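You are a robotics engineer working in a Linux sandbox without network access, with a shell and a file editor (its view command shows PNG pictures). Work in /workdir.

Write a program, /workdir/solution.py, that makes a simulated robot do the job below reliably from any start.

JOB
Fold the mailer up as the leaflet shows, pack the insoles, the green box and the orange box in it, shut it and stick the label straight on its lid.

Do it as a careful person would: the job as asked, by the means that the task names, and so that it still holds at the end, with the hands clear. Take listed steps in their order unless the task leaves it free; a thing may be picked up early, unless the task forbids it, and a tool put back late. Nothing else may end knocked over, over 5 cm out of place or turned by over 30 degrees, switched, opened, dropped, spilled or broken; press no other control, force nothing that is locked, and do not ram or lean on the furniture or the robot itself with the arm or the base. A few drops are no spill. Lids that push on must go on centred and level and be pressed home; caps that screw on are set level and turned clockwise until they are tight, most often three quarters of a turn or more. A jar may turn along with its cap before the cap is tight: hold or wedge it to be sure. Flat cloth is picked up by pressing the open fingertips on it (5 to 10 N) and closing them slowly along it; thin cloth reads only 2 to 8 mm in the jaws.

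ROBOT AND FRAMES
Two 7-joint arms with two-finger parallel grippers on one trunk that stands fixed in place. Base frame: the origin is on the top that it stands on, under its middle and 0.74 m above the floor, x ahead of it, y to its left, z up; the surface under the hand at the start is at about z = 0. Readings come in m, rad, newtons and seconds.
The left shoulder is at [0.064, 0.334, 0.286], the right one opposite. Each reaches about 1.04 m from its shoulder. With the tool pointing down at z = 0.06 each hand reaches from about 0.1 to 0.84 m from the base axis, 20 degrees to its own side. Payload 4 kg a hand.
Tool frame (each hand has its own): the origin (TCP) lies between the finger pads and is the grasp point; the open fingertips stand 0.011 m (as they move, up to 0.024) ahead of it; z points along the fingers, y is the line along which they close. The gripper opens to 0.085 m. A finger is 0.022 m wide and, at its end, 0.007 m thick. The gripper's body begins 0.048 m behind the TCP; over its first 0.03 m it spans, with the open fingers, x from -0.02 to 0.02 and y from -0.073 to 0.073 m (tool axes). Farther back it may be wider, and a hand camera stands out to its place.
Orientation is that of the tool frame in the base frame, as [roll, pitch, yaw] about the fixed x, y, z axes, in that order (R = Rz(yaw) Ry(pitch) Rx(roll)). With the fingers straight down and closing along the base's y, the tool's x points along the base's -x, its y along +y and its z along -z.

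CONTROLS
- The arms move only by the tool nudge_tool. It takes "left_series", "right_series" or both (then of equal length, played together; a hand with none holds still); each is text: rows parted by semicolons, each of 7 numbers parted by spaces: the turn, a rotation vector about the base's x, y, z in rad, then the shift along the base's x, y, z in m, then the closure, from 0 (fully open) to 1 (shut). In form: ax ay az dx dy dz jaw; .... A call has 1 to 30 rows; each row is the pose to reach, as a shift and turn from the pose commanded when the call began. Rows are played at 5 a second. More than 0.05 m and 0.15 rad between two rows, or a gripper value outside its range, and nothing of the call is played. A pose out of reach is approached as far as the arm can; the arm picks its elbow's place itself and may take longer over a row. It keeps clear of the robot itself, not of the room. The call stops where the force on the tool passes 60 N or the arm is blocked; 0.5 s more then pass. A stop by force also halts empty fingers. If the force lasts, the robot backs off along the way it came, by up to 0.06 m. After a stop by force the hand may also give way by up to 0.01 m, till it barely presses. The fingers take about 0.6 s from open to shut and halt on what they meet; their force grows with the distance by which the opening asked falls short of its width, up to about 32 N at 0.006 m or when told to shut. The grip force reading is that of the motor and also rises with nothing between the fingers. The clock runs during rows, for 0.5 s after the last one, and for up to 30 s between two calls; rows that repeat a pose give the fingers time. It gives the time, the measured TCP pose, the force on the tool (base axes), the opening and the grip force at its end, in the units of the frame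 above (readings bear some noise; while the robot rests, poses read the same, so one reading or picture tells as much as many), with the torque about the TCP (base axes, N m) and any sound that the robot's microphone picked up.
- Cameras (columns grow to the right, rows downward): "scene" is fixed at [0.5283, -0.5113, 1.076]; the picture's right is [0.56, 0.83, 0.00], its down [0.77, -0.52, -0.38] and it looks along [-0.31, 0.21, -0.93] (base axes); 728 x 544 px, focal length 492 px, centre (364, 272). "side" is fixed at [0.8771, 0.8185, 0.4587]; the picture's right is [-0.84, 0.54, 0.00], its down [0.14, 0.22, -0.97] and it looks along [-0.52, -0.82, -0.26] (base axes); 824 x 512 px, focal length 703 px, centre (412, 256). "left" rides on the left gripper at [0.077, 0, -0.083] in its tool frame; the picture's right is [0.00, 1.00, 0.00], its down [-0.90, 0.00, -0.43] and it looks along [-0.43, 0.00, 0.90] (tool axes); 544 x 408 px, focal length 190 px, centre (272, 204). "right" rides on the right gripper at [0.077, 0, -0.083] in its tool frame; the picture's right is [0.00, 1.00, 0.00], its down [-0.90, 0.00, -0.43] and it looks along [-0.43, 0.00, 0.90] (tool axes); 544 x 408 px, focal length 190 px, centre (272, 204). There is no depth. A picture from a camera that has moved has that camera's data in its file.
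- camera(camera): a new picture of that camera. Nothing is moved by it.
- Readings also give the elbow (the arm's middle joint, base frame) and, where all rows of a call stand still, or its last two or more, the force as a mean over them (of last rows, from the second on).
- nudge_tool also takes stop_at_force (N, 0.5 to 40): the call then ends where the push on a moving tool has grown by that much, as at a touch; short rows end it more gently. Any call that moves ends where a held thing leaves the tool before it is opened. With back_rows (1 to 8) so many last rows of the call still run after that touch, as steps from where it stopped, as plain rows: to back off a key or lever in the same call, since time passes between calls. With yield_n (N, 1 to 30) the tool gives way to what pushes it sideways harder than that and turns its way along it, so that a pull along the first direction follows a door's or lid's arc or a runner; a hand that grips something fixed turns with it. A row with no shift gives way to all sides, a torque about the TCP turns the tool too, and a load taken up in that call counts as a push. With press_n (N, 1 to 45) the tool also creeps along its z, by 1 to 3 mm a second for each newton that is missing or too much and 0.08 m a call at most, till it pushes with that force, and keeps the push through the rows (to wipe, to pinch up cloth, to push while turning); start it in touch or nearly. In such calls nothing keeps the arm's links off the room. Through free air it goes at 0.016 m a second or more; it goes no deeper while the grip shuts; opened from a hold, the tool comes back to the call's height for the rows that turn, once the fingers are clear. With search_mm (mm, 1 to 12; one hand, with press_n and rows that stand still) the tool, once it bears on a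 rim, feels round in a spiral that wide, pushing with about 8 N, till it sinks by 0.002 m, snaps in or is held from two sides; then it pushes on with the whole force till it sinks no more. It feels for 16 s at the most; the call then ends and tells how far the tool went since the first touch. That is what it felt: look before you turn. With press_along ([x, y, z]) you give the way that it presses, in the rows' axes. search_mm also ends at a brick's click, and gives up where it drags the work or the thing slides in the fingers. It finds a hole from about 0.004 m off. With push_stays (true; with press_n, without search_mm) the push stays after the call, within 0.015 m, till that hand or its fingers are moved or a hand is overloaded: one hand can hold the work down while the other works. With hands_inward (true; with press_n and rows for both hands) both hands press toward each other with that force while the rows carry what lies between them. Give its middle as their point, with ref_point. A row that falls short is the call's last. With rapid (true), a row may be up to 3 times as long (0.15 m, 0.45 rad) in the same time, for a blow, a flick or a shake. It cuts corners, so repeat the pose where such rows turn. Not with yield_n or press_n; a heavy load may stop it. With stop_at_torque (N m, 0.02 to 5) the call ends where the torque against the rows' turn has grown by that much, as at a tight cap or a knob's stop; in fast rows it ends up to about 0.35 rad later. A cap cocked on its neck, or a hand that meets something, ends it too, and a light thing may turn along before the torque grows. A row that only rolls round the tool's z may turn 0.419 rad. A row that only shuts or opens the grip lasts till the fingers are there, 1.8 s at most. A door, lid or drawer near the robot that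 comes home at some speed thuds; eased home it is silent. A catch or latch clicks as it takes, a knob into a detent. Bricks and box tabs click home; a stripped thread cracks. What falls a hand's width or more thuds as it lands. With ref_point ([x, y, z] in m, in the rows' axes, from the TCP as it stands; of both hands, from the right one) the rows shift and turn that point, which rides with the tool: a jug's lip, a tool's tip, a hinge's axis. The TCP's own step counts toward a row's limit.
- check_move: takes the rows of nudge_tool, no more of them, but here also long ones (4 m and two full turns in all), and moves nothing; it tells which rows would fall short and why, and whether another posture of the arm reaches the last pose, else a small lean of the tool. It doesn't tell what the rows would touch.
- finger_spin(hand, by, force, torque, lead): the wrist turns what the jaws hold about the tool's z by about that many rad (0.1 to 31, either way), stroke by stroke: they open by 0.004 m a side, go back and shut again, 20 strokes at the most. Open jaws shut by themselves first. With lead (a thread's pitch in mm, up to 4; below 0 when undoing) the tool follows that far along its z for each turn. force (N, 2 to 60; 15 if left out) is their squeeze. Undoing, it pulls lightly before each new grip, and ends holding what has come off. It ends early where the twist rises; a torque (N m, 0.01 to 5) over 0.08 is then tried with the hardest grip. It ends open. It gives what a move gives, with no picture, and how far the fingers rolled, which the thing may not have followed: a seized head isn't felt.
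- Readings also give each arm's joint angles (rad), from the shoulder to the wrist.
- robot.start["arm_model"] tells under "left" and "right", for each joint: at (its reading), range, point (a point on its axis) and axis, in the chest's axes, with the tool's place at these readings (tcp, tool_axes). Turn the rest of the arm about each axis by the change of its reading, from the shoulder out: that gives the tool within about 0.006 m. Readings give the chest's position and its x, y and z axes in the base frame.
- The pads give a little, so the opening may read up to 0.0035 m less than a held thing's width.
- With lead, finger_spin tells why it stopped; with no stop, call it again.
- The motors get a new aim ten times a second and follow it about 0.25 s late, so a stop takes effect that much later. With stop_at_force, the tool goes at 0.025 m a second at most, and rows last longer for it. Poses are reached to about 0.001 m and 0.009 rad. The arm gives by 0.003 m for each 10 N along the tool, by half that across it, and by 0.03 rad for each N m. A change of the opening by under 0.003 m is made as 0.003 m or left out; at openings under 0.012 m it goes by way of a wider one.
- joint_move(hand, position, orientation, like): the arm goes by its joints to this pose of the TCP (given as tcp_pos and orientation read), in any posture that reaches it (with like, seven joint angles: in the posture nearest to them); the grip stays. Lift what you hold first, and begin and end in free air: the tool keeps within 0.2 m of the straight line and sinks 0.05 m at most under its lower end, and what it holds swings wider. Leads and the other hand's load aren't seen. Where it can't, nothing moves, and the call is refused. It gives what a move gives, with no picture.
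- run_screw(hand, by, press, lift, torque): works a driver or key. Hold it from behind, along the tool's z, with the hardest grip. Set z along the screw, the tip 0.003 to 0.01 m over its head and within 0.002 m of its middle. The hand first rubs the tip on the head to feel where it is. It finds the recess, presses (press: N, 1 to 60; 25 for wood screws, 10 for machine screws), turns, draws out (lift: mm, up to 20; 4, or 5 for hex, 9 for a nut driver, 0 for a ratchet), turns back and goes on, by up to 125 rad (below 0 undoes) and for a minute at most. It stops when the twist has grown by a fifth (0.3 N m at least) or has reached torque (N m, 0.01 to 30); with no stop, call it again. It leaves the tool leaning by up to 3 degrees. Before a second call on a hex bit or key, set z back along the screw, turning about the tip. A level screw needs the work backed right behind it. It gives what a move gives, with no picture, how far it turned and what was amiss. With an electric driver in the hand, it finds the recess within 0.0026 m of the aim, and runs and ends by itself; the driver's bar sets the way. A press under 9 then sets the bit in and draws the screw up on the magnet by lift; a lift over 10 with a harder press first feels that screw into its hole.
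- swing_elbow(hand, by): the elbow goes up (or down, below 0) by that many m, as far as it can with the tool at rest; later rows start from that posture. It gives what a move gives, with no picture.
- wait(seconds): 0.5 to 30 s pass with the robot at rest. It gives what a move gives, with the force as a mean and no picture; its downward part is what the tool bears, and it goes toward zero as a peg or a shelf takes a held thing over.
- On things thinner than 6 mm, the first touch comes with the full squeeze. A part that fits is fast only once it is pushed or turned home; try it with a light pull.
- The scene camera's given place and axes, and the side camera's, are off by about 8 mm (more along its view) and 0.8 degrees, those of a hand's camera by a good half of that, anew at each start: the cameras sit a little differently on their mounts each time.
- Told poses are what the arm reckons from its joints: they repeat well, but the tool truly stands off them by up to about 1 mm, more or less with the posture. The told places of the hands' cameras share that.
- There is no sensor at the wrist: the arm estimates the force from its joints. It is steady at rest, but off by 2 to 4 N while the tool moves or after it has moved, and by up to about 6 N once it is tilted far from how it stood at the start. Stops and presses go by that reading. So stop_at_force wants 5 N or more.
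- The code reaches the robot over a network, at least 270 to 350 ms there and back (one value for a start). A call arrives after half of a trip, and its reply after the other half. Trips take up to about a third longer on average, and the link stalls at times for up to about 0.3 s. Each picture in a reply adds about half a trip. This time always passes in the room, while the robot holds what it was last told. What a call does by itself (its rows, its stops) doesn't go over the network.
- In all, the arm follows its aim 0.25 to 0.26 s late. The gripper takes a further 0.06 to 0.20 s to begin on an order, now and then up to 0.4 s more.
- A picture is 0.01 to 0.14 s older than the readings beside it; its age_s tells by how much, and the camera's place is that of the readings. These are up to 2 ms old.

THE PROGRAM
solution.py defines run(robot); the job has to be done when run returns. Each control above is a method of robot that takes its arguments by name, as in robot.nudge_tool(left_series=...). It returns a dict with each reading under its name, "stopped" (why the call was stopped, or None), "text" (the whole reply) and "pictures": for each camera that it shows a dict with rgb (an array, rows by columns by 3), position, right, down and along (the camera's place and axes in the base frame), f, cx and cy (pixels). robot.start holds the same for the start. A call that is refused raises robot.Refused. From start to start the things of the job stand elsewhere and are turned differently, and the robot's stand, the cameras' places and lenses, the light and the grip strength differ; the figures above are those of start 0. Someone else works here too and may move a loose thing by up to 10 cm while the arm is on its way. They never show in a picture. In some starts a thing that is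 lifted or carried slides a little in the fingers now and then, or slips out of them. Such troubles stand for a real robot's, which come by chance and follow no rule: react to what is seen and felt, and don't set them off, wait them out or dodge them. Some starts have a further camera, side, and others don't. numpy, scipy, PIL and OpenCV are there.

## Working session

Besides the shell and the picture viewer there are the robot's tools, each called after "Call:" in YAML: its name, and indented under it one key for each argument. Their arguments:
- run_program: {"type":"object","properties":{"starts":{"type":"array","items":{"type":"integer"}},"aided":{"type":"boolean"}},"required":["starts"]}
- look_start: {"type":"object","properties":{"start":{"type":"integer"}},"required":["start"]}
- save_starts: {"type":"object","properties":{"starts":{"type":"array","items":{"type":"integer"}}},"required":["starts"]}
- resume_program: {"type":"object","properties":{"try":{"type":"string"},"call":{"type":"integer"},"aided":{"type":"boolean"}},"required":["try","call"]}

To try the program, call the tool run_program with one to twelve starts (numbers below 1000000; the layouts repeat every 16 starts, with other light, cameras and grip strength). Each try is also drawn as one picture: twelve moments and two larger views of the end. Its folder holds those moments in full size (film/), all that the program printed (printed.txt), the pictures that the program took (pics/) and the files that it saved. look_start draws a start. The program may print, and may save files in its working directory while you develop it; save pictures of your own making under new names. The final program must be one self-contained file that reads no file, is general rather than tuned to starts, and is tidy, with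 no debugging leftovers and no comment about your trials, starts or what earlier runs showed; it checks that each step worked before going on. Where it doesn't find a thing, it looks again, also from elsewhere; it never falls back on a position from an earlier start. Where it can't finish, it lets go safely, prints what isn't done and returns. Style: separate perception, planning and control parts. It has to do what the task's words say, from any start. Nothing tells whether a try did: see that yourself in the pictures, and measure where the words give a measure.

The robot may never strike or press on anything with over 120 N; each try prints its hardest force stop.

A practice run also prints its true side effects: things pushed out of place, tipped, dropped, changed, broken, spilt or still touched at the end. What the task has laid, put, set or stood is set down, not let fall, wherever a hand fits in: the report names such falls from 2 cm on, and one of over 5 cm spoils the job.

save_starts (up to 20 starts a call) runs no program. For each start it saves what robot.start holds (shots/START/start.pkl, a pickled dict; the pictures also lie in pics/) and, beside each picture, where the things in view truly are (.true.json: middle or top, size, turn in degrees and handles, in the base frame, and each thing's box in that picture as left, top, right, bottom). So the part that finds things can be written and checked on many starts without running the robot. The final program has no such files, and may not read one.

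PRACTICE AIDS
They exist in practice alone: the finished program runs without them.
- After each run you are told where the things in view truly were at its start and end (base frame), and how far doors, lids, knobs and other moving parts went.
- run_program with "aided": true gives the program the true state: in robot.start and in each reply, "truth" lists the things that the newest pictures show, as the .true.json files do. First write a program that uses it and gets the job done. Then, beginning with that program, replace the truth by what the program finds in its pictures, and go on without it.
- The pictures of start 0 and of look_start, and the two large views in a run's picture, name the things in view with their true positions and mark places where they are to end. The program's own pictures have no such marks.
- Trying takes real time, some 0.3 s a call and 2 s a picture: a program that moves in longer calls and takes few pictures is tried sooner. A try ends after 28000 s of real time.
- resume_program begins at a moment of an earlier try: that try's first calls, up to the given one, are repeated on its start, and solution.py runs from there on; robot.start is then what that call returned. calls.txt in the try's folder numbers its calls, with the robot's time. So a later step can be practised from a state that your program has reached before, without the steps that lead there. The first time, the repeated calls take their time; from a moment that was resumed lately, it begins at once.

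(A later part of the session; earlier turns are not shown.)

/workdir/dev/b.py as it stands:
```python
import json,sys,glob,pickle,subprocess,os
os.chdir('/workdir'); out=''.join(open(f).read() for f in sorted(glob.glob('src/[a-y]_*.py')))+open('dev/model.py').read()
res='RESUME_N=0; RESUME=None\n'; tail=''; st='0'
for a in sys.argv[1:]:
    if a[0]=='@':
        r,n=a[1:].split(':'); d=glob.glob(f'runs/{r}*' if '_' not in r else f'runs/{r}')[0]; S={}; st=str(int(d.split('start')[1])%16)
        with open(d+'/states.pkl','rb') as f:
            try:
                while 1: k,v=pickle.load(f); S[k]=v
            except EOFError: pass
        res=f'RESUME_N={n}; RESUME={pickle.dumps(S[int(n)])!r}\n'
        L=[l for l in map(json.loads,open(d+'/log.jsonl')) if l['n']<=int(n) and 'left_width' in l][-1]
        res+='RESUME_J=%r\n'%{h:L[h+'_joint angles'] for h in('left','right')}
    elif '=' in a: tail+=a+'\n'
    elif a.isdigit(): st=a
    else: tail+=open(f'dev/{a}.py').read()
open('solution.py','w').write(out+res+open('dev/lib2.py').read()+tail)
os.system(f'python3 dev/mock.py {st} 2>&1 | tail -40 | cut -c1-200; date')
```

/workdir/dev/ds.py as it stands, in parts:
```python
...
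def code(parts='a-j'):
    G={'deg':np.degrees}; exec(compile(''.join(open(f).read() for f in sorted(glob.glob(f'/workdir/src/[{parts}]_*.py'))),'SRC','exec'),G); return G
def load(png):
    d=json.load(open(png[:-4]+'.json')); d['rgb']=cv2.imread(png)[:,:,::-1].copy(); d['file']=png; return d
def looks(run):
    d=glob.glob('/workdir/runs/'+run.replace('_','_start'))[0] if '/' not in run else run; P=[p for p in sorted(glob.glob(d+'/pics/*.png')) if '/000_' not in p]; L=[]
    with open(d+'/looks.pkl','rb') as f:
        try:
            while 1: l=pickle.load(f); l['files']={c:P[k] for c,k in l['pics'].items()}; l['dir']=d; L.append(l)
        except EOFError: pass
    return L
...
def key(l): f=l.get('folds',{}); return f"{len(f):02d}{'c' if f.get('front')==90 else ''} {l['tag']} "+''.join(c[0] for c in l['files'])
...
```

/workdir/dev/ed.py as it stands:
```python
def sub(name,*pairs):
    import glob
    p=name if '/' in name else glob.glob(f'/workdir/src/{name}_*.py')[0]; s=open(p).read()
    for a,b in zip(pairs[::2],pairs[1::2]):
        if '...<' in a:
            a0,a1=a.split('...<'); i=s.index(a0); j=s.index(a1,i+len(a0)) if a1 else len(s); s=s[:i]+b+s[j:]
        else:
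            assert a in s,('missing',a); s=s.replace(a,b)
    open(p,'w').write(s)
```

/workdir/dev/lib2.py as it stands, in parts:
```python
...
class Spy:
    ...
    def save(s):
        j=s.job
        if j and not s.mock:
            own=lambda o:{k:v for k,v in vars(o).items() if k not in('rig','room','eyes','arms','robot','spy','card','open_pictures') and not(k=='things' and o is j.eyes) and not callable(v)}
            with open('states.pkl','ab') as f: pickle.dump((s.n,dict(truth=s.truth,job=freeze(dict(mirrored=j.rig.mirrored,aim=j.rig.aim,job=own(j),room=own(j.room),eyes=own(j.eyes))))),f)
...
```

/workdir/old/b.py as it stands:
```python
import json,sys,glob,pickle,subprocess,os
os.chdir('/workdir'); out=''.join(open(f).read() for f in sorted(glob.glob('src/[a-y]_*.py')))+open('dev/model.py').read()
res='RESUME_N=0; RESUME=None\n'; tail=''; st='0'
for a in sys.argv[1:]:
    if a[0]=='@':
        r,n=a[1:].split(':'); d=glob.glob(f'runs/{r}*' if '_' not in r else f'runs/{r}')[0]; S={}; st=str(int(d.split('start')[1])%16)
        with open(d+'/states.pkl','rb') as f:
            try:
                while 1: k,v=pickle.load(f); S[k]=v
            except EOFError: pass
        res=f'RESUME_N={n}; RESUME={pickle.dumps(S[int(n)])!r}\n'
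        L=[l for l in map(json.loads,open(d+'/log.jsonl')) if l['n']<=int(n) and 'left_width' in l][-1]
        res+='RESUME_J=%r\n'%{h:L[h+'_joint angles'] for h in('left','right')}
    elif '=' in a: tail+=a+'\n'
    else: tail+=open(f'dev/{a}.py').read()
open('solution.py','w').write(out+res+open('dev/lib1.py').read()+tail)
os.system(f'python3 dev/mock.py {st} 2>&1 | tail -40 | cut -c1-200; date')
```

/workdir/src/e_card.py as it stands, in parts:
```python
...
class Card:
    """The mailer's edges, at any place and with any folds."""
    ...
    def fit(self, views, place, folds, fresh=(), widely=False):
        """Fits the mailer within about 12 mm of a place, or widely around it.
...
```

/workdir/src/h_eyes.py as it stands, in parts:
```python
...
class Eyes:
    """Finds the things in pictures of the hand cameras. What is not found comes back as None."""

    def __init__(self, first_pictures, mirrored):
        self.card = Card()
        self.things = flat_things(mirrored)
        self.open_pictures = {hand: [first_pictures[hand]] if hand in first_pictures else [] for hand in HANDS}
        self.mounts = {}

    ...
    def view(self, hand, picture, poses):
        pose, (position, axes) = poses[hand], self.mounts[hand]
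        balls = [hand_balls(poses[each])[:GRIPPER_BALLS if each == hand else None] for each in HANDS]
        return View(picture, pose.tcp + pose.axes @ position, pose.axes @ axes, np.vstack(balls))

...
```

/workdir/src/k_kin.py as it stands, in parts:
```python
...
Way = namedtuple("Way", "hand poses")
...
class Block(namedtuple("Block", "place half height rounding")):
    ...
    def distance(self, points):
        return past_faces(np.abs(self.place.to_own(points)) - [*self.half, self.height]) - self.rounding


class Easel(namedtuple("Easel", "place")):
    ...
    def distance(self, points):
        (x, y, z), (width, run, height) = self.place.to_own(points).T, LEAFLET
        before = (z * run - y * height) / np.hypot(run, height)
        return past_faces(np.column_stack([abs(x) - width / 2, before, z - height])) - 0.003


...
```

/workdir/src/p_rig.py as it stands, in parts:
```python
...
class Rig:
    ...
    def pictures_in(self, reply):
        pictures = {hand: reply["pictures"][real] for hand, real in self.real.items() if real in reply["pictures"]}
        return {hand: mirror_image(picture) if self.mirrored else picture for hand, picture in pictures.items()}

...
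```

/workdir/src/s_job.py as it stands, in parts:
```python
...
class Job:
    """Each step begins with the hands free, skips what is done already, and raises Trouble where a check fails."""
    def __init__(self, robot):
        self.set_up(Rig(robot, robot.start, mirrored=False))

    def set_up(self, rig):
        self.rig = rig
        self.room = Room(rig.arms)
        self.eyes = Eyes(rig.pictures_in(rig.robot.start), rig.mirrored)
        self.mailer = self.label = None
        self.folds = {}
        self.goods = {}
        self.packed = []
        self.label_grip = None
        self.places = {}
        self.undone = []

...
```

```bash
cd /workdir && cat src/c_edges.py
```

```text
# ======================================================================================================
# Perception: fitting the edges of a model to pictures
# ======================================================================================================
# A model's edges are cut into pieces. A piece is four points: its two ends, a point a little outside of
# its middle, and its middle moved to one face of the card (the middle itself on an edge without depth).
# A model is a function from its parameters to an array of pieces.

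PROFILE_STEP = 0.5  # pixels
PROFILE_MARGIN = 7


class View:
    """A picture and its camera; the columns of axes are the picture's right, its down and the line of sight."""

    def __init__(self, picture, position=None, axes=None, balls=()):
        self.rgb = np.asarray(picture["rgb"], np.float32)
        self.focal, self.centre = picture["f"], vec(picture["cx"], picture["cy"]) - 0.5
        self.position = vec(*picture["position"]) if position is None else position
        self.axes = np.transpose([picture[name] for name in ("right", "down", "along")]) if axes is None else axes
        self.balls = np.reshape(balls, (-1, 4))
        self.middling = min(np.median(brightness(self.rgb[::4, ::4])), np.log(130))

    def project(self, points):
        seen = (points - self.position) @ self.axes
        return self.centre + self.focal * seen[..., :2] / np.maximum(seen[..., 2:], 1e-4)

    def colours(self, pixels):
        """The colours at a grid of pixels."""
        pixels = np.clip(pixels, -9999, 9999).astype(np.float32)
        return cv2.remap(self.rgb, pixels, None, cv2.INTER_LINEAR, borderMode=cv2.BORDER_REPLICATE)

    def tones(self, colours):
        """The logarithms of some colours, counted from the picture's middling brightness."""
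        return np.log(colours + 4) - self.middling

    def shows(self, points):
        """Which points are inside the picture and not behind a hand."""
        pixels = self.project(points)
        inside = np.all((pixels > 1) & (pixels < vec(*self.rgb.shape[1::-1]) - 2), axis=-1)
        rays, balls = points - self.position, self.balls[:, :3] - self.position
        along = unit(rays) @ balls.T
        behind = (norm(balls) ** 2 - along ** 2 < self.balls[:, 3] ** 2) & (0 < along) & (along < norm(rays)[..., None])
        return inside & ~behind.any(axis=-1)


def brightness(rgb):
    return np.log(rgb.mean(axis=-1) + 6)


def redness(rgb):
    """A tint that is higher on the card than on the bench, in the light and in the shade."""
    return np.log(rgb + 4) @ np.float32([1, -1.4, 0.4])


def outline_pieces(corners, depth=0.0, longest=0.016):
    """The pieces round a level polygon, which lies halfway through something of the given depth."""
    ahead = np.roll(corners, -1, axis=0)
    up = Z * np.sign(np.cross(corners, ahead)[:, 2].sum())
    pieces = []
    for start, end in zip(corners, ahead):
        stops = np.linspace(start, end, int(np.ceil(norm(end - start) / longest)) + 1)
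        for a, b in itertools.pairwise(stops):
            middle = (a + b) / 2
            pieces.append([a, b, middle + 0.001 * np.cross(unit(b - a), up), middle + depth / 2 * Z])
    return np.array(pieces)


def step_in(tones, blur, floor):
    """How clearly a tone steps up at each place along some profiles, from -1 to 1.
    Slopes, such as soft shadows, do not count, and steps under floor count little."""
    blur /= PROFILE_STEP
    rise = ndimage.gaussian_filter1d(tones, blur, order=1, mode="nearest") * blur * np.sqrt(2 * np.pi)
    up, down = (ndimage.white_tophat(np.maximum(way, 0), size=(1, int(6 * blur) | 1)) for way in (rise, -rise))
    rise = up - down
    return rise / np.hypot(ndimage.maximum_filter1d(abs(rise), int(6 * blur) | 1), floor)


def beyond(steps, pixels):
    """Some profiles' values so many pixels farther out."""
    places = np.arange(steps.shape[1]) + np.rint(pixels[:, None] / PROFILE_STEP).astype(int)
    return np.take_along_axis(steps, np.clip(places, 0, steps.shape[1] - 1), axis=1)


class Profiles:
    """What some views show across the pieces of a model: for each piece and each shift of it, a score."""

    def __init__(self, fit, values, free, reach):
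        pieces = fit.model(values)
        nudged = [fit.model(values + 0.01 * fit.spreads * (np.arange(len(values)) == k)) for k in free]
        middles = np.array([each[:, :2].mean(axis=1) for each in (pieces, *nudged)])
        shifts = np.arange(-reach - PROFILE_MARGIN, reach + PROFILE_MARGIN + PROFILE_STEP / 2, PROFILE_STEP)
        parts = []
        for view in fit.views:
            index = np.flatnonzero(view.shows(pieces[:, :2]).all(axis=1) & fit.unhidden(values, pieces, view))
            index = index[norm(np.diff(view.project(pieces[index, :2]), axis=1)[:, 0]) > 3]
            if len(index):
                colours, normals, widths, lengths = self.sample(view, pieces[index], shifts)
                pixels = view.project(middles[:, index])
                slopes = ((pixels[1:] - pixels[0]) * normals).sum(axis=-1).T / 0.01
                scale = view.focal / norm(middles[0, index] - view.position) / 1000
                parts.append((fit.evidence(colours, widths), slopes, scale,
                              np.sqrt(np.minimum(lengths / 20, 1)), index))
        if not parts:
            parts = [(np.zeros((0, len(shifts))), np.zeros((0, len(free))), *np.zeros((3, 0), int))]
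        # slopes: pixels for one spread of each free parameter; scale: pixels for a millimetre
        scores, self.slopes, self.scale, self.weights, self.index = map(np.concatenate, zip(*parts))
        inner = abs(shifts) <= reach
        self.shifts, self.scores = shifts[inner], scores[:, inner]

    @staticmethod
    def sample(view, pieces, shifts):
        """The mean colours along each piece, outward from the rim of the face that is seen;
        also, in the picture, that outward direction, the width of the cut face and the piece's length."""
        middle = pieces[:, :2].mean(axis=1)
        outward, up, eye = pieces[:, 2] - middle, pieces[:, 3] - middle, view.position - middle
        up = up * np.sign((up * eye).sum(axis=1, keepdims=True))
        cut_seen = (outward * eye).sum(axis=1, keepdims=True) > 0
        a, b, outside, under = view.project(np.array([pieces[:, 0], pieces[:, 1], middle + outward - up * cut_seen,
                                                      middle - 2 * up]) + up)
        normals = unit(b - a)[:, ::-1] * [1, -1]
        normals *= np.sign(((outside - a) * normals).sum(axis=1, keepdims=True))
        across = shifts[:, None] * normals[:, None]
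        colours = np.mean([view.colours(point[:, None] + across) for point in np.linspace(a, b, 12)[1:-1]], axis=0)
        return colours, normals, np.maximum(((under - a) * normals).sum(axis=1), 0), norm(b - a)

    def total(self, changes):
        """The score for each of some changes of the free parameters, counted in their spreads."""
        places = np.rint((changes @ self.slopes.T - self.shifts[0]) / PROFILE_STEP).astype(int)
        within = (places >= 0) & (places < len(self.shifts))
        return (self.scores[np.arange(len(self.scores)), places * within] * within) @ self.weights


class Fit:
    """Finds the parameters with which a model's edges lie on what the views show.
    expected and spreads tell what is known beforehand; a parameter without spread is fixed."""

    def __init__(self, views, model, evidence, expected, spreads, unhidden=lambda *_: True):
        self.views, self.model, self.evidence, self.unhidden = views, model, evidence, unhidden
        self.expected, self.spreads = vec(*expected), vec(*spreads)
        self.values = self.expected.copy()
        self.score = self.support = 0

    def strain(self, values):
        return (values - self.expected) / np.maximum(self.spreads, 1e-9)

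    def search(self, free, cells, steps, reach, span=2.5):
        """Tries a grid of values for some parameters, span spreads each way, and returns them best first.
        The pictures are read anew for each of so many cells; each cell is searched in so many steps."""
        def grid(count):
            return np.array(list(itertools.product((2 * np.arange(count) + 1) / count - 1, repeat=len(free))))

        changes, options = span / cells * grid(steps), []
        for cell in span * grid(cells):
            values = self.values.copy()
            values[free] += cell * self.spreads[free]
            scores = Profiles(self, values, free, reach).total(changes)
            scores = scores - 0.25 * norm(self.strain(values)[free] + changes) ** 2
            values[free] += changes[scores.argmax()] * self.spreads[free]
            options.append((scores.max(), values))
        options = [values for _, values in sorted(options, key=lambda option: -option[0])]
        self.values = options[0].copy()
        return options

    def rivals(self, count, *search):
        """Copies of the fit, begun at the best values of a search."""
        fits = []
        for values in self.search(*search)[:count]:
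            fits.append(copy.copy(self))
            fits[-1].values = values
        return fits

    def refine(self, roughness=0.7, sharpness=1.0):
        """Draws each piece to the best edge near it, by least squares.
        roughness is the model's own error in mm; sharpness below 1 trusts the edges more."""
        free = np.flatnonzero(self.spreads)
        for windows in ((3, 2.5, 2, 1.5), (2, 1.5, 1.2), (1.5, 1.2, 1, 1)):
            seen, change = Profiles(self, self.values, free, 7), np.zeros(len(free))
            error = np.hypot(0.6, roughness * seen.scale)
            for window in windows:
                misses = seen.shifts - (seen.slopes @ change)[:, None]
                near = np.exp(-0.5 * (misses / (window * error[:, None])) ** 2)
                rated = seen.scores * near ** 0.2
                best = np.arange(len(misses)), rated.argmax(axis=1)
                summit = np.exp(12 * rated) * (abs(misses - misses[best][:, None]) < 1.1)
                sure = np.maximum(seen.scores[best], 0) * near[best]
                pull = seen.slopes.T * sure * seen.weights / (sharpness * error) ** 2
                stiffness = pull @ seen.slopes + np.eye(len(free))
                force = pull @ ((summit * misses).sum(axis=1) / summit.sum(axis=1))
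                change += np.linalg.solve(stiffness, force - self.strain(self.values)[free] - change)
            self.values[free] += change * self.spreads[free]
        self.score = seen.total(change) - 0.25 * norm(self.strain(self.values)) ** 2
        self.support = sure @ seen.weights / (seen.weights.sum() + 2)
```

```bash
cd /workdir && python3 - <<'E'
from PIL import Image
fs=['092_start320008/pics/037_right','092_start320008/pics/038_left','092_start340008/pics/036_right','092_start340008/pics/037_left']
o=Image.new('RGB',(1088,816))
for k,f in enumerate(fs): o.paste(Image.open('runs/'+f+'.png'),((k%2)*544,(k//2)*408))
o.save('v/a.png')
E
python3 dev/lg.py 091_280008 17-32;  python3 dev/lg.py 091_270008 17-32; python3 dev/lg.py 087_890001 10-24
```

```text
## 091_start280008
17 worker_comes M=103,165,2,-75,0
18 worker_comes lw=0.0 rw=0.0
21 hold r=-1,-3,17
22 hold r=-0,-5,33
24 lift F=55 l=-5,-15,12
25 leave F=24 l=-1,-1,-1
26 bend F=145 Ef+=-21 Ef-=-26 l=-1,-5,27
27 crease F=152 Ef+=-47 Ef-=-47 l=-1,-2,18
28 relax F=88 Ef+=-20 Ef-=-20 l=-2,0,-1
29 hold r=-2,0,0
## 091_start270008
17 worker_comes M=103,165,2,-75,0 l=3,-1,1
18 worker_comes lw=0.0 rw=0.0
21 hold r=2,-3,20
22 hold r=3,-4,30
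24 lift M=105,165,2,-75,0 F=54 l=-6,-15,13
25 leave F=23 l=2,-1,0
26 bend F=144 Ef+=-18 Ef-=-26 l=3,-5,30
27 crease F=148 Ef+=-33 Ef-=-33 l=3,-3,26
28 relax F=87 Ef+=-14 Ef-=-15 l=2,1,-0
29 hold r=1,-2,-0
## 087_start890001
10 cam M=157,-172,2,106,0
12 hold l=3,0,21 lw=0.0 rw=0.0
13 hold l=2,0,30
15 lift F=54 r=-3,-11,10
16 leave F=24 r=1,1,-0
17 bend F=143 Ef+=-15 Ef-=-15 r=0,-2,18
18 crease F=145 Ef+=-25 Ef-=-25
19 relax F=85 Ef+=-10 Ef-=-10 r=1,1,1
20 hold l=1,1,-2
21 rise l=2,0,1
```

View /workdir/v/a.png

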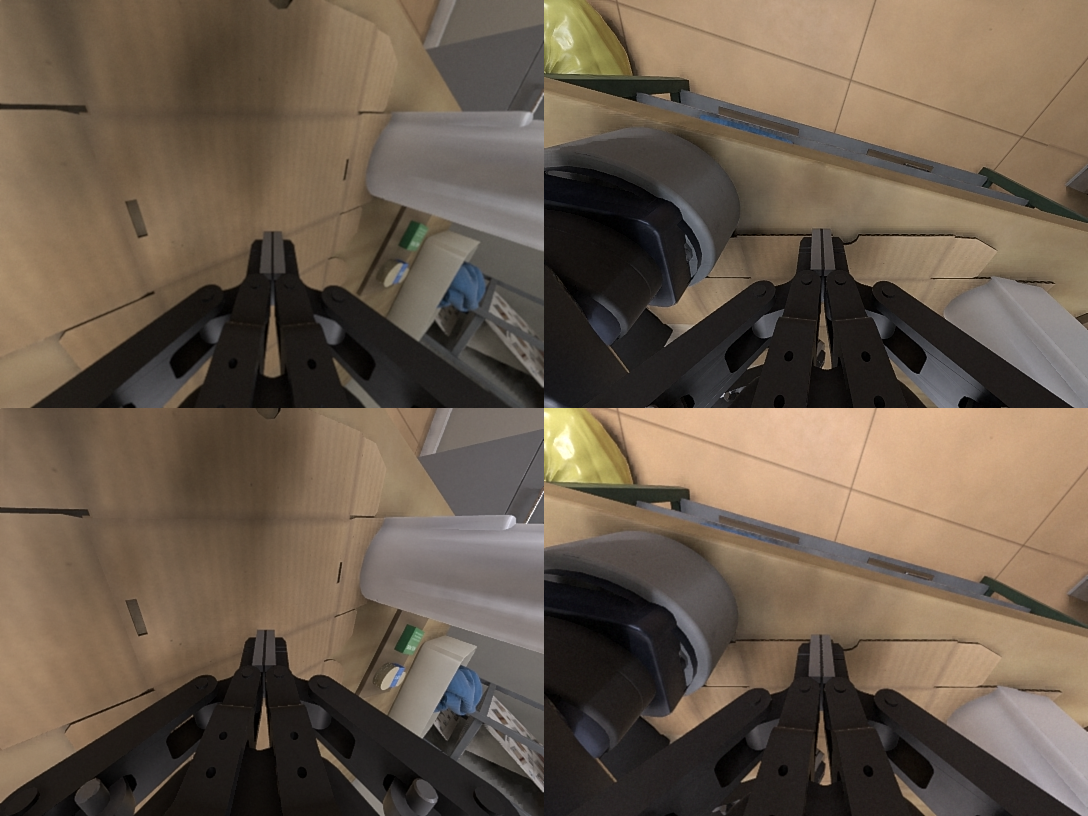

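```bash
cd /workdir && cat > dev/t4.py <<'E'
_stroke=Job.stroke
def stroke(self,*ways,place=None):
    w=ways[0]
    if len(ways)==1 and len(w.poses)==19:
        P=w.poses; _stroke(self,Way(w.hand,P[:7]))
        for k in range(7,19,1 ):
            _stroke(self,Way(w.hand,[P[5],P[k]]))
            if k<14: self.rig.robot.camera(camera='left')
    else: _stroke(self,*ways,place=place)
Job.stroke=stroke
E
python3 dev/b.py real t4 8 TO=0 TRIES=1; cat dev/rl.py | head -40
```

```text
JOINT left lift_edge j 4 0.02 j6 0.34
JOINT left lift_edge j 4 0.02 j6 0.35
While trying to fold the front wall up: the card's edge did not come up
GAVE UP
dict_values(['291,-169,90', '277,-180,86', '291,-310,127', '291,-310,127', '255,-120,103', '255,-120,103', '280,-183,88', '255,-160,108', '249,-150,106', '234,-257,88', '223,-154,113', '387,-174,-80']
[50] t61 M(103,165,-75) 
mock ok, t 61
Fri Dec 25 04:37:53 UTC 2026
import json,sys,glob,numpy as np
for d in sorted(sum([glob.glob(f'/workdir/runs/{r}*') for r in sys.argv[1:]],[])):
    T={}; out=[]; side='right'; prev=''; nb=0
    for l in map(json.loads,open(d+'/log.jsonl')):
        tr=l.get('truth') or []; tr=tr.get('things',[]) if isinstance(tr,dict) else tr
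        for t in tr: T[t['name']]=t
        if l['call']=='camera' or 'mailer' not in T: continue
        g=lambda n:T.get('mailer '+n,{}).get('now',0); tag=l['tag']; m=T['mailer']; h='left' if side=='right' else 'right'
        if tag.endswith('ear.comes') and nb==0: out.append('(%.0f,%.0f,%.0f) B%.0f L%.0f'%(*np.array(m['centre'][:2])*1e3,m['yaw'],g('back wall'),g('lid'))); nb=1
        if tag.endswith('roll.comes'): out.append('| W%.0f B%.0f L%.0f'%(g(side+' lid wing'),g('back wall'),g('lid')))
        if tag.endswith('raise_wall'): out.append('| B%.0f'%g('back wall'))
        if tag.endswith('roll.curl'): out.append('| B%.0f L%.0f T%.0f I%.0f w%.1f'%(g('back wall'),g('lid'),g(side+' wall top'),g(side+' inner wall'),l[h+'_width']*1e3))
        if tag.endswith('roll.release'): out.append('| T%.0f'%g(side+' wall top')); print(d.split('/')[-1][:3],d.split('start')[1],side[0],*out); out=[]; nb=0; side='left' if g(side+' wall top')>70 else side
```

Call:
run_program:
  starts: [320008,340008]
  aided: true

```text
start 320008: the program ran to its end; ended at 158 s after 51 calls; force stops 0; side effects: none; picture: runs/093_start320008/film.png
truly, at the start (base frame, m): mailer middle [0.103, 0.165, 0.002], turned -75.0 degrees; insoles middle [0.259, 0.509, 0.017], turned -102.0 degrees; mailer inside top [0.107, 0.166, 0.003], turned -75.0 degrees; green box middle [0.18, 0.526, 0.017], turned -102.0 degrees; orange box middle [0.097, 0.544, 0.017], turned -102.0 degrees; label middle [0.152, -0.126, 0.075], turned -65.0 degrees; mailer leaflet middle [0.482, 0.157, 0.133], turned -100.0 degrees; mailer right lid wing middle [0.282, 0.105, 0.002], turned to 0.0 degrees (shut 90.0, open 0.0); work t-shirt middle [0.353, 0.832, 0.048], its own corners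 (two of the hem, then the upper outer ends) [[0.361, 0.738, 0.008], [0.334, 0.842, 0.006], [0.482, 0.751, 0.016], [0.293, 0.763, 0.005]], the middle of its top edge [0.385, 0.942, 0.008], 12% lying open; label feeder middle [0.197, -0.105, 0.038], turned -65.0 degrees; mailer right back ear middle [0.207, 0.078, 0.002], turned to 0.0 degrees (shut 90.0, open 0.0); mailer tuck flap middle [0.327, 0.225, 0.002], turned to -0.0 degrees (shut 90.0, open 0.0); mailer lid middle [0.255, 0.206, 0.002], turned to -0.0 degrees (shut 90.0, open 0.0); laundry tub middle [0.375, 0.84, 0.043], turned 0.0 degrees; goods board middle [0.185, 0.525, 0.005], turned -102.0 degrees; mailer right inner wall middle [0.153, -0.019, 0.002], turned to -0.0 degrees (shut 90.0, open 0.0)
truly, at the end (base frame, m): mailer middle [0.105, 0.166, 0.002], turned -74.0 degrees; insoles middle [0.259, 0.509, 0.017], turned -102.0 degrees; mailer inside top [0.109, 0.167, 0.003], turned -74.0 degrees; green box middle [0.18, 0.526, 0.017], turned -102.0 degrees; orange box middle [0.097, 0.544, 0.017], turned -102.0 degrees; label middle [0.152, -0.126, 0.075], turned -65.0 degrees; mailer front wall middle [0.056, 0.152, 0.032], turned to 86.6 degrees (shut 90.0, open 0.0); mailer back wall middle [0.182, 0.187, 0.002], turned to 0.0 degrees (shut 90.0, open 0.0); mailer left front ear middle [0.021, 0.257, 0.03], turned to -14.3 degrees (shut 90.0, open 0.0); mailer right front ear middle [0.081, 0.044, 0.03], turned to -13.4 degrees (shut 90.0, open 0.0); mailer right back ear middle [0.21, 0.079, 0.002], turned to 0.1 degrees (shut 90.0, open 0.0); mailer right outer wall middle [0.138, 0.046, 0.002], turned to 0.1 degrees (shut 90.0, open 0.0); mailer right wall top middle [0.147, 0.014, 0.002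], turned to -0.0 degrees (shut 90.0, open 0.0); mailer lid middle [0.257, 0.208, 0.002], turned to 0.0 degrees (shut 90.0, open 0.0); mailer right lid wing middle [0.284, 0.108, 0.002], turned to -0.0 degrees (shut 90.0, open 0.0); mailer left back ear middle [0.15, 0.294, 0.002], turned to 0.0 degrees (shut 90.0, open 0.0)
truly, parts that move: mailer right lid wing turns from 90 (shut) to 0 (open) degrees: 0 at the start, 0 to 0 on the way, -0 at the end; mailer right back ear turns from 90 (shut) to 0 (open) degrees: 0 at the start, 0 to 0.1 on the way, 0.1 at the end; mailer tuck flap turns from 90 (shut) to 0 (open) degrees: -0 at the start, -0 to -0 on the way, -0 at the end; mailer lid turns from 90 (shut) to 0 (open) degrees: -0 at the start, -0 to -0 on the way, 0 at the end; mailer right inner wall turns from 90 (shut) to 0 (open) degrees: -0 at the start, -0 to -0 on the way, -0 at the end; mailer left lid wing turns from 90 (shut) to 0 (open) degrees: 0 at the start, 0 to 0 on the way, 0 at the end; mailer left back ear turns from 90 (shut) to 0 (open) degrees: 0 at the start, 0 to 0 on the way, 0 at the end; mailer right wall top turns from 90 (shut) to 0 (open) degrees: -0 at the start, -0 to -0 on the way, -0 at the end
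  LOOK 20 lift_edge:worker_comes 0.38:41 0.38:41 err 0.4,-0.1,-0.0
  LOOK 23 hold:hold 0.37:24 0.37:24 err 0.7,0.3,0.1
0:51 dict_values(['244,-181,77', '281,-180,86', '291,-310,127', '291,-310,127', '255,-120,103', '255,-120,102', '279,-183,88', '255,-160,109', '249,-150,106', '242,-258,90', '218,-152,112', '386,-173,-80'])
[51] t156 M(105,166,-74) F87 Ef+-13 Ef--14
minsup 0.37 maxerr [0.7 0.3 0.1]

start 340008: the program ran to its end; ended at 146 s after 51 calls; force stops 0; side effects: none; picture: runs/093_start340008/film.png
truly, at the start (base frame, m): mailer middle [0.103, 0.165, 0.002], turned -75.0 degrees; insoles middle [0.259, 0.51, 0.017], turned -102.0 degrees; mailer inside top [0.107, 0.166, 0.003], turned -75.0 degrees; green box middle [0.18, 0.527, 0.017], turned -102.0 degrees; orange box middle [0.097, 0.544, 0.017], turned -102.0 degrees; label middle [0.152, -0.126, 0.075], turned -65.0 degrees; mailer leaflet middle [0.481, 0.157, 0.133], turned -100.0 degrees; mailer right lid wing middle [0.282, 0.106, 0.002], turned to 0.0 degrees (shut 90.0, open 0.0); label feeder middle [0.197, -0.105, 0.038], turned -65.0 degrees; mailer right back ear middle [0.207, 0.078, 0.002], turned to 0.0 degrees (shut 90.0, open 0.0); mailer tuck flap middle [0.327, 0.226, 0.002], turned to -0.0 degrees (shut 90.0, open 0.0); mailer right inner wall middle [0.153, -0.019, 0.002], turned to -0.0 degrees (shut 90.0, open 0.0); mailer lid middle [0.255, 0.206, 0.002], turned to -0.0 degrees (shut 90.0, open 0.0); mailer right wall top middle [0.144, 0.013, 0.002], turned to -0.0 degrees (shut 90.0, open 0.0); mailer right outer wall middle [0.135, 0.045, 0.002], turned to -0.0 degrees (shut 90.0, open 0.0); work t-shirt middle [0.352, 0.832, 0.048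], its own corners (two of the hem, then the upper outer ends) [[0.361, 0.738, 0.008], [0.333, 0.842, 0.006], [0.481, 0.751, 0.016], [0.293, 0.763, 0.005]], the middle of its top edge [0.385, 0.942, 0.008], 12% lying open
truly, at the end (base frame, m): mailer middle [0.104, 0.165, 0.002], turned -75.0 degrees; insoles middle [0.259, 0.51, 0.017], turned -102.0 degrees; mailer inside top [0.108, 0.166, 0.003], turned -75.0 degrees; green box middle [0.18, 0.527, 0.017], turned -102.0 degrees; orange box middle [0.097, 0.544, 0.017], turned -102.0 degrees; label middle [0.152, -0.126, 0.075], turned -65.0 degrees; mailer right outer wall middle [0.137, 0.046, 0.002], turned to 0.0 degrees (shut 90.0, open 0.0); mailer right back ear middle [0.209, 0.079, 0.002], turned to 0.0 degrees (shut 90.0, open 0.0); mailer front wall middle [0.028, 0.144, 0.002], turned to 0.0 degrees (shut 90.0, open 0.0); mailer right wall top middle [0.147, 0.013, 0.002], turned to -0.0 degrees (shut 90.0, open 0.0); mailer back wall middle [0.181, 0.187, 0.002], turned to 0.1 degrees (shut 90.0, open 0.0); mailer right front ear middle [0.059, 0.037, 0.002], turned to 0.0 degrees (shut 90.0, open 0.0); mailer right inner wall middle [0.155, -0.018, 0.002], turned to -0.0 degrees (shut 90.0, open 0.0); mailer right lid wing middle [0.284, 0.107, 0.002], turned to -0.0 degrees (shut 90.0, open 0.0); label feeder middle [0.197, -0.105, 0.038], turned -65.0 degrees; mailer left front ear middle [-0.001, 0.252, 0.002], turned to 0.0 degrees (shut 90.0, open 0.0)
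truly, parts that move: mailer right lid wing turns from 90 (shut) to 0 (open) degrees: 0 at the start, 0 to 0 on the way, -0 at the end; mailer right back ear turns from 90 (shut) to 0 (open) degrees: 0 at the start, 0 to 0 on the way, 0 at the end; mailer tuck flap turns from 90 (shut) to 0 (open) degrees: -0 at the start, -0 to -0 on the way, -0 at the end; mailer right inner wall turns from 90 (shut) to 0 (open) degrees: -0 at the start, -0 to -0 on the way, -0 at the end; mailer lid turns from 90 (shut) to 0 (open) degrees: -0 at the start, -0.1 to -0 on the way, -0.1 at the end; mailer right wall top turns from 90 (shut) to 0 (open) degrees: -0 at the start, -0 to -0 on the way, -0 at the end; mailer right outer wall turns from 90 (shut) to 0 (open) degrees: -0 at the start, -0 to 0.1 on the way, 0 at the end; mailer left lid wing turns from 90 (shut) to 0 (open) degrees: 0 at the start, 0 to 0 on the way, 0 at the end
  LOOK 20 lift_edge:worker_comes 0.40:43 0.40:43 err -0.2,0.1,0.0
  LOOK 23 hold:hold 0.39:24 0.39:25 err -0.6,-0.4,-0.0
While trying to fold the front wall up: the card's edge did not come up
GAVE UP
dict_values(['245,-177,78', '277,-180,86', '295,-311,126', '286,-278,122', '255,-120,103', '255,-120,103', '280,-183,88', '255,-160,109', '251,-154,107', '242,-258,90', '219,-156,113', '386,-174,-80'])
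[51] t146 M(104,165,-75) 
minsup 0.39 maxerr [0.6 0.4 0. ]
```

```bash
cd /workdir; cat > dev/fl.py <<'E'
import json,sys,glob,numpy as np
for d in sorted(glob.glob(f'runs/{sys.argv[1]}*')):
    print(d); T={}
    for l in map(json.loads,open(d+'/log.jsonl')):
        tr=l.get('truth') or []; tr=tr.get('things',[]) if isinstance(tr,dict) else tr
        for t in tr: T[t['name']]=t
        if 'left_force' in l and int(sys.argv[2])<=l['n']<=int(sys.argv[3]):
            m=T['mailer']; a=np.radians(m['yaw']); R=np.array([[np.cos(a),-np.sin(a),0],[np.sin(a),np.cos(a),0],[0,0,1]])
            g=lambda n:T.get('mailer '+n,{}).get('now',np.nan)
            print(l['n'],l['tag'][-8:],'M',m['centre'][:2],'F%.1f E+%.1f E-%.1f'%(g('front wall'),g('right front ear'),g('left front ear')),'p',((np.array(l['left_tcp_pos'])-m['centre'])@R*1e3).round(1),'l',(np.array(l['left_force'])@R).round(0),'r',(np.array(l['right_force'])@R).round(0),np.round(l['left_joint angles'],2) if l['n']%4==0 else '')
E
python3 dev/fl.py 093 21 45
```

```text
runs/093_start320008
21 old:hold M [0.103, 0.165] F0.0 E+0.0 E--0.0 p [  21.8 -130.2   52.8] l [-0.  0.  1.] r [ 1. -2. 19.] 
22 old:hold M [0.103, 0.165] F0.0 E+0.0 E--0.0 p [  21.8 -130.2   52.8] l [-0.  0.  1.] r [ 2. -3. 34.] 
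24 ift_edge M [0.104, 0.165] F-0.0 E+0.1 E-0.0 p [  22.6 -122.6   23. ] l [ -2. -13.   2.] r [ 2. -2. 32.] [2.03 0.54 0.06 2.5  0.34 0.17 0.57]
25 ift_edge M [0.105, 0.165] F4.0 E+0.1 E-0.0 p [  22.4 -122.9   27.1] l [ -1. -13.  -0.] r [ 2. -1. 33.] 
27 ift_edge M [0.105, 0.166] F7.5 E+0.1 E-0.0 p [  23.3 -122.7   31.2] l [ -0. -12.  -1.] r [ 2. -1. 33.] 
29 ift_edge M [0.105, 0.166] F11.9 E+0.1 E-0.0 p [  23.5 -121.6   35.4] l [ -1. -11.  -2.] r [ 1. -1. 33.] 
31 ift_edge M [0.105, 0.166] F16.0 E+0.1 E-0.0 p [  23.6 -120.3   39.7] l [ -1. -13.  -1.] r [ 1. -0. 33.] 
33 ift_edge M [0.105, 0.166] F21.0 E+0.1 E-0.0 p [  23.4 -118.4   44.8] l [ -1. -14.   1.] r [ 1. -0. 33.] 
35 ift_edge M [0.105, 0.166] F25.0 E+0.1 E-0.0 p [  23.6 -116.5   48.8] l [ -1. -13.   1.] r [ 1. -0. 33.] 
37 ift_edge M [0.106, 0.166] F30.5 E+0.1 E-0.0 p [  23.3 -114.4   54. ] l [ -1. -13.   3.] r [ 1. -0. 33.] 
39 ift_edge M [0.106, 0.166] F34.6 E+0.1 E-0.0 p [  23.2 -112.    57.5] l [ -0. -12.   4.] r [ 1.  0. 33.] 
40 ift_edge M [0.106, 0.166] F39.4 E+0.1 E-0.0 p [  23.3 -108.4   61.5] l [ -1. -12.   5.] r [ 1.  0. 33.] [ 1.92  0.39 -0.02  2.5   0.31  0.33  0.65]
41 ift_edge M [0.106, 0.166] F44.2 E+0.1 E-0.0 p [  23.4 -105.1   65. ] l [ -3. -13.   6.] r [ 1.  0. 33.] 
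42 ift_edge M [0.106, 0.166] F48.5 E+0.1 E-0.0 p [  23.4 -101.6   68.2] l [ -1. -12.   8.] r [ 1.  0. 32.] 
43 ift_edge M [0.106, 0.166] F53.4 E+0.1 E-0.0 p [ 23.2 -97.4  71.3] l [ -1. -13.  11.] r [ 1.  0. 33.] 
44 ge:leave M [0.106, 0.166] F23.1 E+0.1 E-0.0 p [  22.2 -107.7   94. ] l [ 1. -1.  0.] r [ 1.  1. 33.] [ 1.91  0.28 -0.04  2.45  0.23  0.5   0.72]
45 ase:bend M [0.106, 0.166] F144.2 E+-17.9 E--26.8 p [-26.9 -36.5  40.7] l [ 0. -6. 26.] r [ 1.  0. 32.] 
runs/093_start340008
21 old:hold M [0.103, 0.165] F0.0 E+0.0 E--0.0 p [  21.3 -129.1   52.4] l [ 1.  0. -0.] r [ 1. -5. 20.] 
22 old:hold M [0.103, 0.165] F0.0 E+0.0 E--0.0 p [  21.3 -129.1   52.4] l [ 1.  0. -0.] r [ 2. -5. 30.] 
24 ift_edge M [0.104, 0.165] F-0.0 E+0.0 E-0.0 p [  23.7 -123.1   22.9] l [ -3. -10.   2.] r [ 2. -5. 30.] [2.02 0.55 0.06 2.49 0.32 0.18 0.59]
25 ift_edge M [0.104, 0.165] F3.3 E+0.0 E-0.0 p [  23.8 -122.5   26.5] l [-2. -9. -1.] r [ 2. -4. 30.] 
27 ift_edge M [0.104, 0.165] F7.2 E+0.0 E-0.0 p [  23.8 -121.8   30.8] l [ -4. -10.  -2.] r [ 2. -4. 30.] 
29 ift_edge M [0.105, 0.165] F12.1 E+0.0 E-0.0 p [  23.5 -121.5   35.8] l [ -1. -10.  -1.] r [ 2. -4. 30.] 
31 ift_edge M [0.105, 0.166] F0.0 E+0.0 E-0.0 p [  23.1 -114.2   39.9] l [ 1.  2. -0.] r [ 2. -4. 30.] 
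33 ift_edge M [0.105, 0.166] F0.0 E+0.0 E-0.0 p [  24.3 -113.3   44.3] l [ 1.  0. -0.] r [ 2. -3. 29.] 
35 ift_edge M [0.105, 0.166] F0.0 E+0.0 E-0.0 p [  22.9 -111.1   48.2] l [ 1.  3. -1.] r [ 2. -4. 29.] 
37 ift_edge M [0.105, 0.166] F0.0 E+0.0 E-0.0 p [  23.9 -108.8   52.5] l [ 0.  2. -1.] r [ 2. -4. 30.] 
39 ift_edge M [0.105, 0.166] F0.0 E+0.0 E-0.0 p [  23.5 -105.7   55.5] l [ 1.  1. -0.] r [ 2. -4. 30.] 
40 ift_edge M [0.105, 0.166] F0.0 E+0.0 E-0.0 p [  23.6 -103.    59.2] l [0. 2. 0.] r [ 2. -4. 30.] [ 1.93  0.4  -0.    2.5   0.31  0.34  0.65]
41 ift_edge M [0.105, 0.166] F0.0 E+0.0 E-0.0 p [ 23.  -99.9  62.3] l [ 0.  1. -0.] r [ 2. -4. 30.] 
42 ift_edge M [0.105, 0.166] F0.0 E+0.0 E-0.0 p [ 22.7 -96.   65.3] l [ 1.  2. -1.] r [ 2. -4. 30.] 
43 ift_edge M [0.105, 0.166] F0.0 E+0.0 E-0.0 p [ 23.  -91.9  67.3] l [3. 2. 0.] r [ 2. -4. 29.] 
44 ge:leave M [0.105, 0.166] F0.0 E+0.0 E-0.0 p [  23.  -107.6   94.3] l [-0.  2. -1.] r [ 2. -3. 30.] [ 1.88  0.28 -0.08  2.44  0.25  0.51  0.7 ]
45 old:hold M [0.104, 0.165] F0.0 E+0.0 E-0.0 p [  22.5 -105.9   94. ] l [-0.  3. -2.] r [-0. -2. -1.] 
```

```bash
cd /workdir && grep -l looks.pkl dev/*.py; cat dev/ds.py; nproc; grep -n "def leaning" -A8 src/a_geom.py
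```

```text
dev/ds.py
dev/real.py
dev/stub.py
"""dataset of looks"""
import pickle,glob,json,cv2,numpy as np,os
def code(parts='a-j'):
    G={'deg':np.degrees}; exec(compile(''.join(open(f).read() for f in sorted(glob.glob(f'/workdir/src/[{parts}]_*.py'))),'SRC','exec'),G); return G
def load(png):
    d=json.load(open(png[:-4]+'.json')); d['rgb']=cv2.imread(png)[:,:,::-1].copy(); d['file']=png; return d
def looks(run):
    d=glob.glob('/workdir/runs/'+run.replace('_','_start'))[0] if '/' not in run else run; P=[p for p in sorted(glob.glob(d+'/pics/*.png')) if '/000_' not in p]; L=[]
    with open(d+'/looks.pkl','rb') as f:
        try:
            while 1: l=pickle.load(f); l['files']={c:P[k] for c,k in l['pics'].items()}; l['dir']=d; L.append(l)
        except EOFError: pass
    return L
RUNS=[d for d in sorted(glob.glob('/workdir/runs/05[568]_*')) if os.path.exists(d+'/looks.pkl')]
if __name__=='__main__':
    import sys; from mont import mont
    L=looks(sys.argv[1]); F=[]
    for a in sys.argv[4:]:
        k=int(a.rstrip('lrs')); F+=[f for c,f in L[k]['files'].items() if a[-1].isdigit() or c[0]==a[-1]]
    mont(F,cols=int(sys.argv[2]),w=int(sys.argv[3]))
TN={'front':'front wall','back':'back wall','lid':'lid','tuck':'tuck flap'}
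for s,a in((1,'right '),(-1,'left ')): TN.update({('front ear',s):a+'front ear',('back ear',s):a+'back ear',('wing',s):a+'lid wing',('outer',s):a+'outer wall',('top',s):a+'wall top',('inner',s):a+'inner wall'})
def tvals(G,l): return np.array([*l['place'][1:],*[l['truth'].get('mailer '+TN[n],{}).get('now',0) for n in list(G['PANELS'])[1:]]])
_a=np.arcsin(.43); NOM=(np.array([.077,0,-.083]),np.array([[0,1,0],[-np.cos(_a),0,-.43],[-.43,0,np.cos(_a)]]).T)
def mkview(G,l,h,m=np.zeros(6)):
    P={k:G['Pose'](*v[1:]) for k,v in l['hands'].items()}; t=P[h]
    balls=np.vstack([G['hand_balls'](p)[:9 if k==h else 99] for k,p in P.items()])
    v=G['View'](load(l['files'][h]),t.tcp+t.axes@(NOM[0]+m[:3]),t.axes@G['turn_by'](m[3:])@NOM[1],balls); v.tool=t; return v
def draw(view,P,z=2,cols=None,gamma=.7):
    im=cv2.resize(np.uint8(255*(view.rgb[...,::-1]/255)**gamma),None,fx=z,fy=z,interpolation=cv2.INTER_CUBIC)
    m=P[:,:2].mean(1); up=P[:,3]-m; up*=np.sign((up*(view.position-m)).sum(1,keepdims=True))
    for k,(a,b) in enumerate((view.project(P[:,:2]+up[:,None])+.5)*z-.5):
        cv2.line(im,tuple(np.int32((a*.7+b*.3)*8)),tuple(np.int32((a*.3+b*.7)*8)),(255,255,0) if cols is None else cols[k],1,cv2.LINE_AA,3)
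    return im
def grid(ims,c,out='/workdir/v/a.png'):
    ims=list(ims)+[ims[0]*0]*(-len(ims)%c); cv2.imwrite(out,np.vstack([np.hstack(ims[k:k+c]) for k in range(0,len(ims),c)]))
AB={'front':'F','back':'B','lid':'L','tuck':'K'}
for s,a in((1,'+'),(-1,'-')): AB.update({(n,s):b+a for n,b in(('front ear','Ef'),('back ear','Eb'),('wing','W'),('outer','O'),('top','T'),('inner','I'))})
def key(l): f=l.get('folds',{}); return f"{len(f):02d}{'c' if f.get('front')==90 else ''} {l['tag']} "+''.join(c[0] for c in l['files'])
def rview(G,l,h):
    e=G['Eyes'].__new__(G['Eyes']); e.mounts=l['mounts']; return e.view(h,load(l['files'][h]),{k:G['Pose'](*v[1:]) for k,v in l['hands'].items()})
def look_at(run,n): return [l for l in looks(run) if l['n']<n][-1]
2
179:def leaning(toward_x, toward_y, camera=-Y):
180-    """Tool axes with the fingers down and the wrist leaning by so many degrees toward x and y."""
181-    return pointing(-vec(np.tan(rad(toward_x)), np.tan(rad(toward_y)), 1), camera)
```

```bash
cd /workdir && PYTHONPATH=dev python3 - <<'E'
from ed import *
open('src/b_model.py','a').write('''

def feet_balls(shoulders):
    """Balls that together cover the trunk's foot and the columns under the shoulders."""
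    foot = [(x, 0, z, 0.045) for x in (-0.025, 0.025) for z in (0.01, 0.05)]
    return np.array(foot + [(x, y, z, 0.05) for x, y, height in shoulders for z in np.arange(0, height, 0.04)])
''')
sub('h','''    def __init__(self, first_pictures, mirrored):
        self.card = Card()
''','''    def __init__(self, first_pictures, mirrored, shoulders):
        self.card, self.feet = Card(), feet_balls(shoulders)
''','np.vstack(balls))','np.vstack([*balls, self.feet]))')
sub('s','''Eyes(rig.pictures_in(rig.robot.start), rig.mirrored)''','''Eyes(rig.pictures_in(rig.robot.start), rig.mirrored, [arm.shoulder for arm in rig.arms.values()])''')
E
cat > dev/oc.py <<'E'
import sys; sys.path.insert(0,'dev')
from ds import *
import multiprocessing as mp
G=code('a-p'); cv2.setNumThreads(1)
def one(l):
    mir=int(l['dir'].split('start')[1])%16==8; out=[]
    for feet in (np.zeros((0,4)),G['feet_balls']([(.06,.33,.286),(.06,-.33,.286)])):
        e=G['Eyes'].__new__(G['Eyes']); e.mounts=l['mounts']; e.feet=feet; P={k:G['Pose'](*v[1:]) for k,v in l['hands'].items()}
        V=[e.view(h,(G['mirror_image'] if mir else lambda x:x)(load(f)),P) for h,f in l['files'].items()]
        f=CARD.fit(V,G['Place'](*l['prior'][1:]),{**l['folds'],**l['changes']},set(l['changes'])); T=G['Place'](*l['place'][1:])
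        out+=[f.support,1e3*T.distance(G['Place'](*f.values[:3]))]
    return l['dir'][-15:],l['n'],key(l),out
CARD=G['Card']()
if __name__=='__main__':
    L=[l for r in sys.argv[1:] for d in sorted(glob.glob('runs/'+r)) for l in looks(d) if l['kind']=='mailer' and 'mailer' in l['fresh']]
    R=mp.Pool(2).map(one,L); pickle.dump(R,open('/tmp/oc.pkl','wb'))
    for d,n,k,o in R:
        if min(o[0],o[2])<.46 or o[2]<o[0]-.01 or o[3]>o[1]+.5: print(d,n,k,'%.2f %.1f -> %.2f %.1f'%tuple(o))
    print(len(R),np.mean([r[3] for r in R],0),np.max([r[3] for r in R],0))
E
time OMP_NUM_THREADS=1 python3 dev/oc.py '093*' '091*' '087*0008' '087*0015' '086*0007'
```

```text
093_start320008 18 00 lift_edge:worker_comes lr 0.38 0.5 -> 0.47 0.7
093_start320008 22 00 hold:hold r 0.37 0.9 -> 0.51 1.0
093_start340008 18 00 lift_edge:worker_comes lr 0.40 0.3 -> 0.51 0.3
093_start340008 22 00 hold:hold r 0.39 0.8 -> 0.52 0.6
091_start240008 18 00 lift_edge:worker_comes lr 0.42 1.2 -> 0.52 1.3
091_start240008 22 00 hold:hold r 0.41 1.4 -> 0.52 1.6
091_start260008 18 00 lift_edge:worker_comes lr 0.40 0.6 -> 0.49 0.6
091_start260008 22 00 hold:hold r 0.38 0.7 -> 0.51 0.8
091_start260008 36 03 turn_round:comes lr 0.44 1.0 -> 0.45 0.9
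091_start270008 18 00 lift_edge:worker_comes lr 0.34 0.9 -> 0.40 1.4
091_start270008 22 00 hold:hold r 0.39 1.4 -> 0.50 1.7
091_start270008 36 03 turn_round:comes lr 0.44 2.2 -> 0.45 2.2
091_start270008 65 03 hold:hold l 0.45 1.2 -> 0.45 1.2
091_start280008 18 00 lift_edge:worker_comes lr 0.44 0.8 -> 0.56 0.8
091_start280008 22 00 hold:hold r 0.41 2.1 -> 0.54 2.0
091_start280008 80 07 step_aside lr 0.34 0.9 -> 0.34 0.9
091_start280008 108 08 step_aside lr 0.36 0.7 -> 0.36 0.7
087_start880008 18 00 lift_edge:worker_comes lr 0.42 1.0 -> 0.53 1.0
087_start880008 22 00 hold:hold r 0.38 0.9 -> 0.50 0.8
087_start880008 36 03 turn_round:comes lr 0.45 1.3 -> 0.46 1.3
087_start880008 94 08 lift_edge:worker_comes lr 0.45 0.5 -> 0.45 0.5
087_start880008 113 09c present l 0.44 1.2 -> 0.44 1.2
087_start880008 119 09c present l 0.43 1.3 -> 0.43 1.3
087_start880008 126 09c present l 0.45 1.1 -> 0.45 1.1
087_start960015 95 09c fold_ears:roll.looks l 0.44 2.0 -> 0.44 2.0
086_start870007 25 03 bring:comes lr 0.41 0.9 -> 0.47 0.9
181 [0.53540068 1.11205996 0.54864871 1.11490543] [0.69829878 3.5037984  0.69829878 3.5037984 ]
real	1m59.688s
user	3m32.109s
sys	0m1.211s
```

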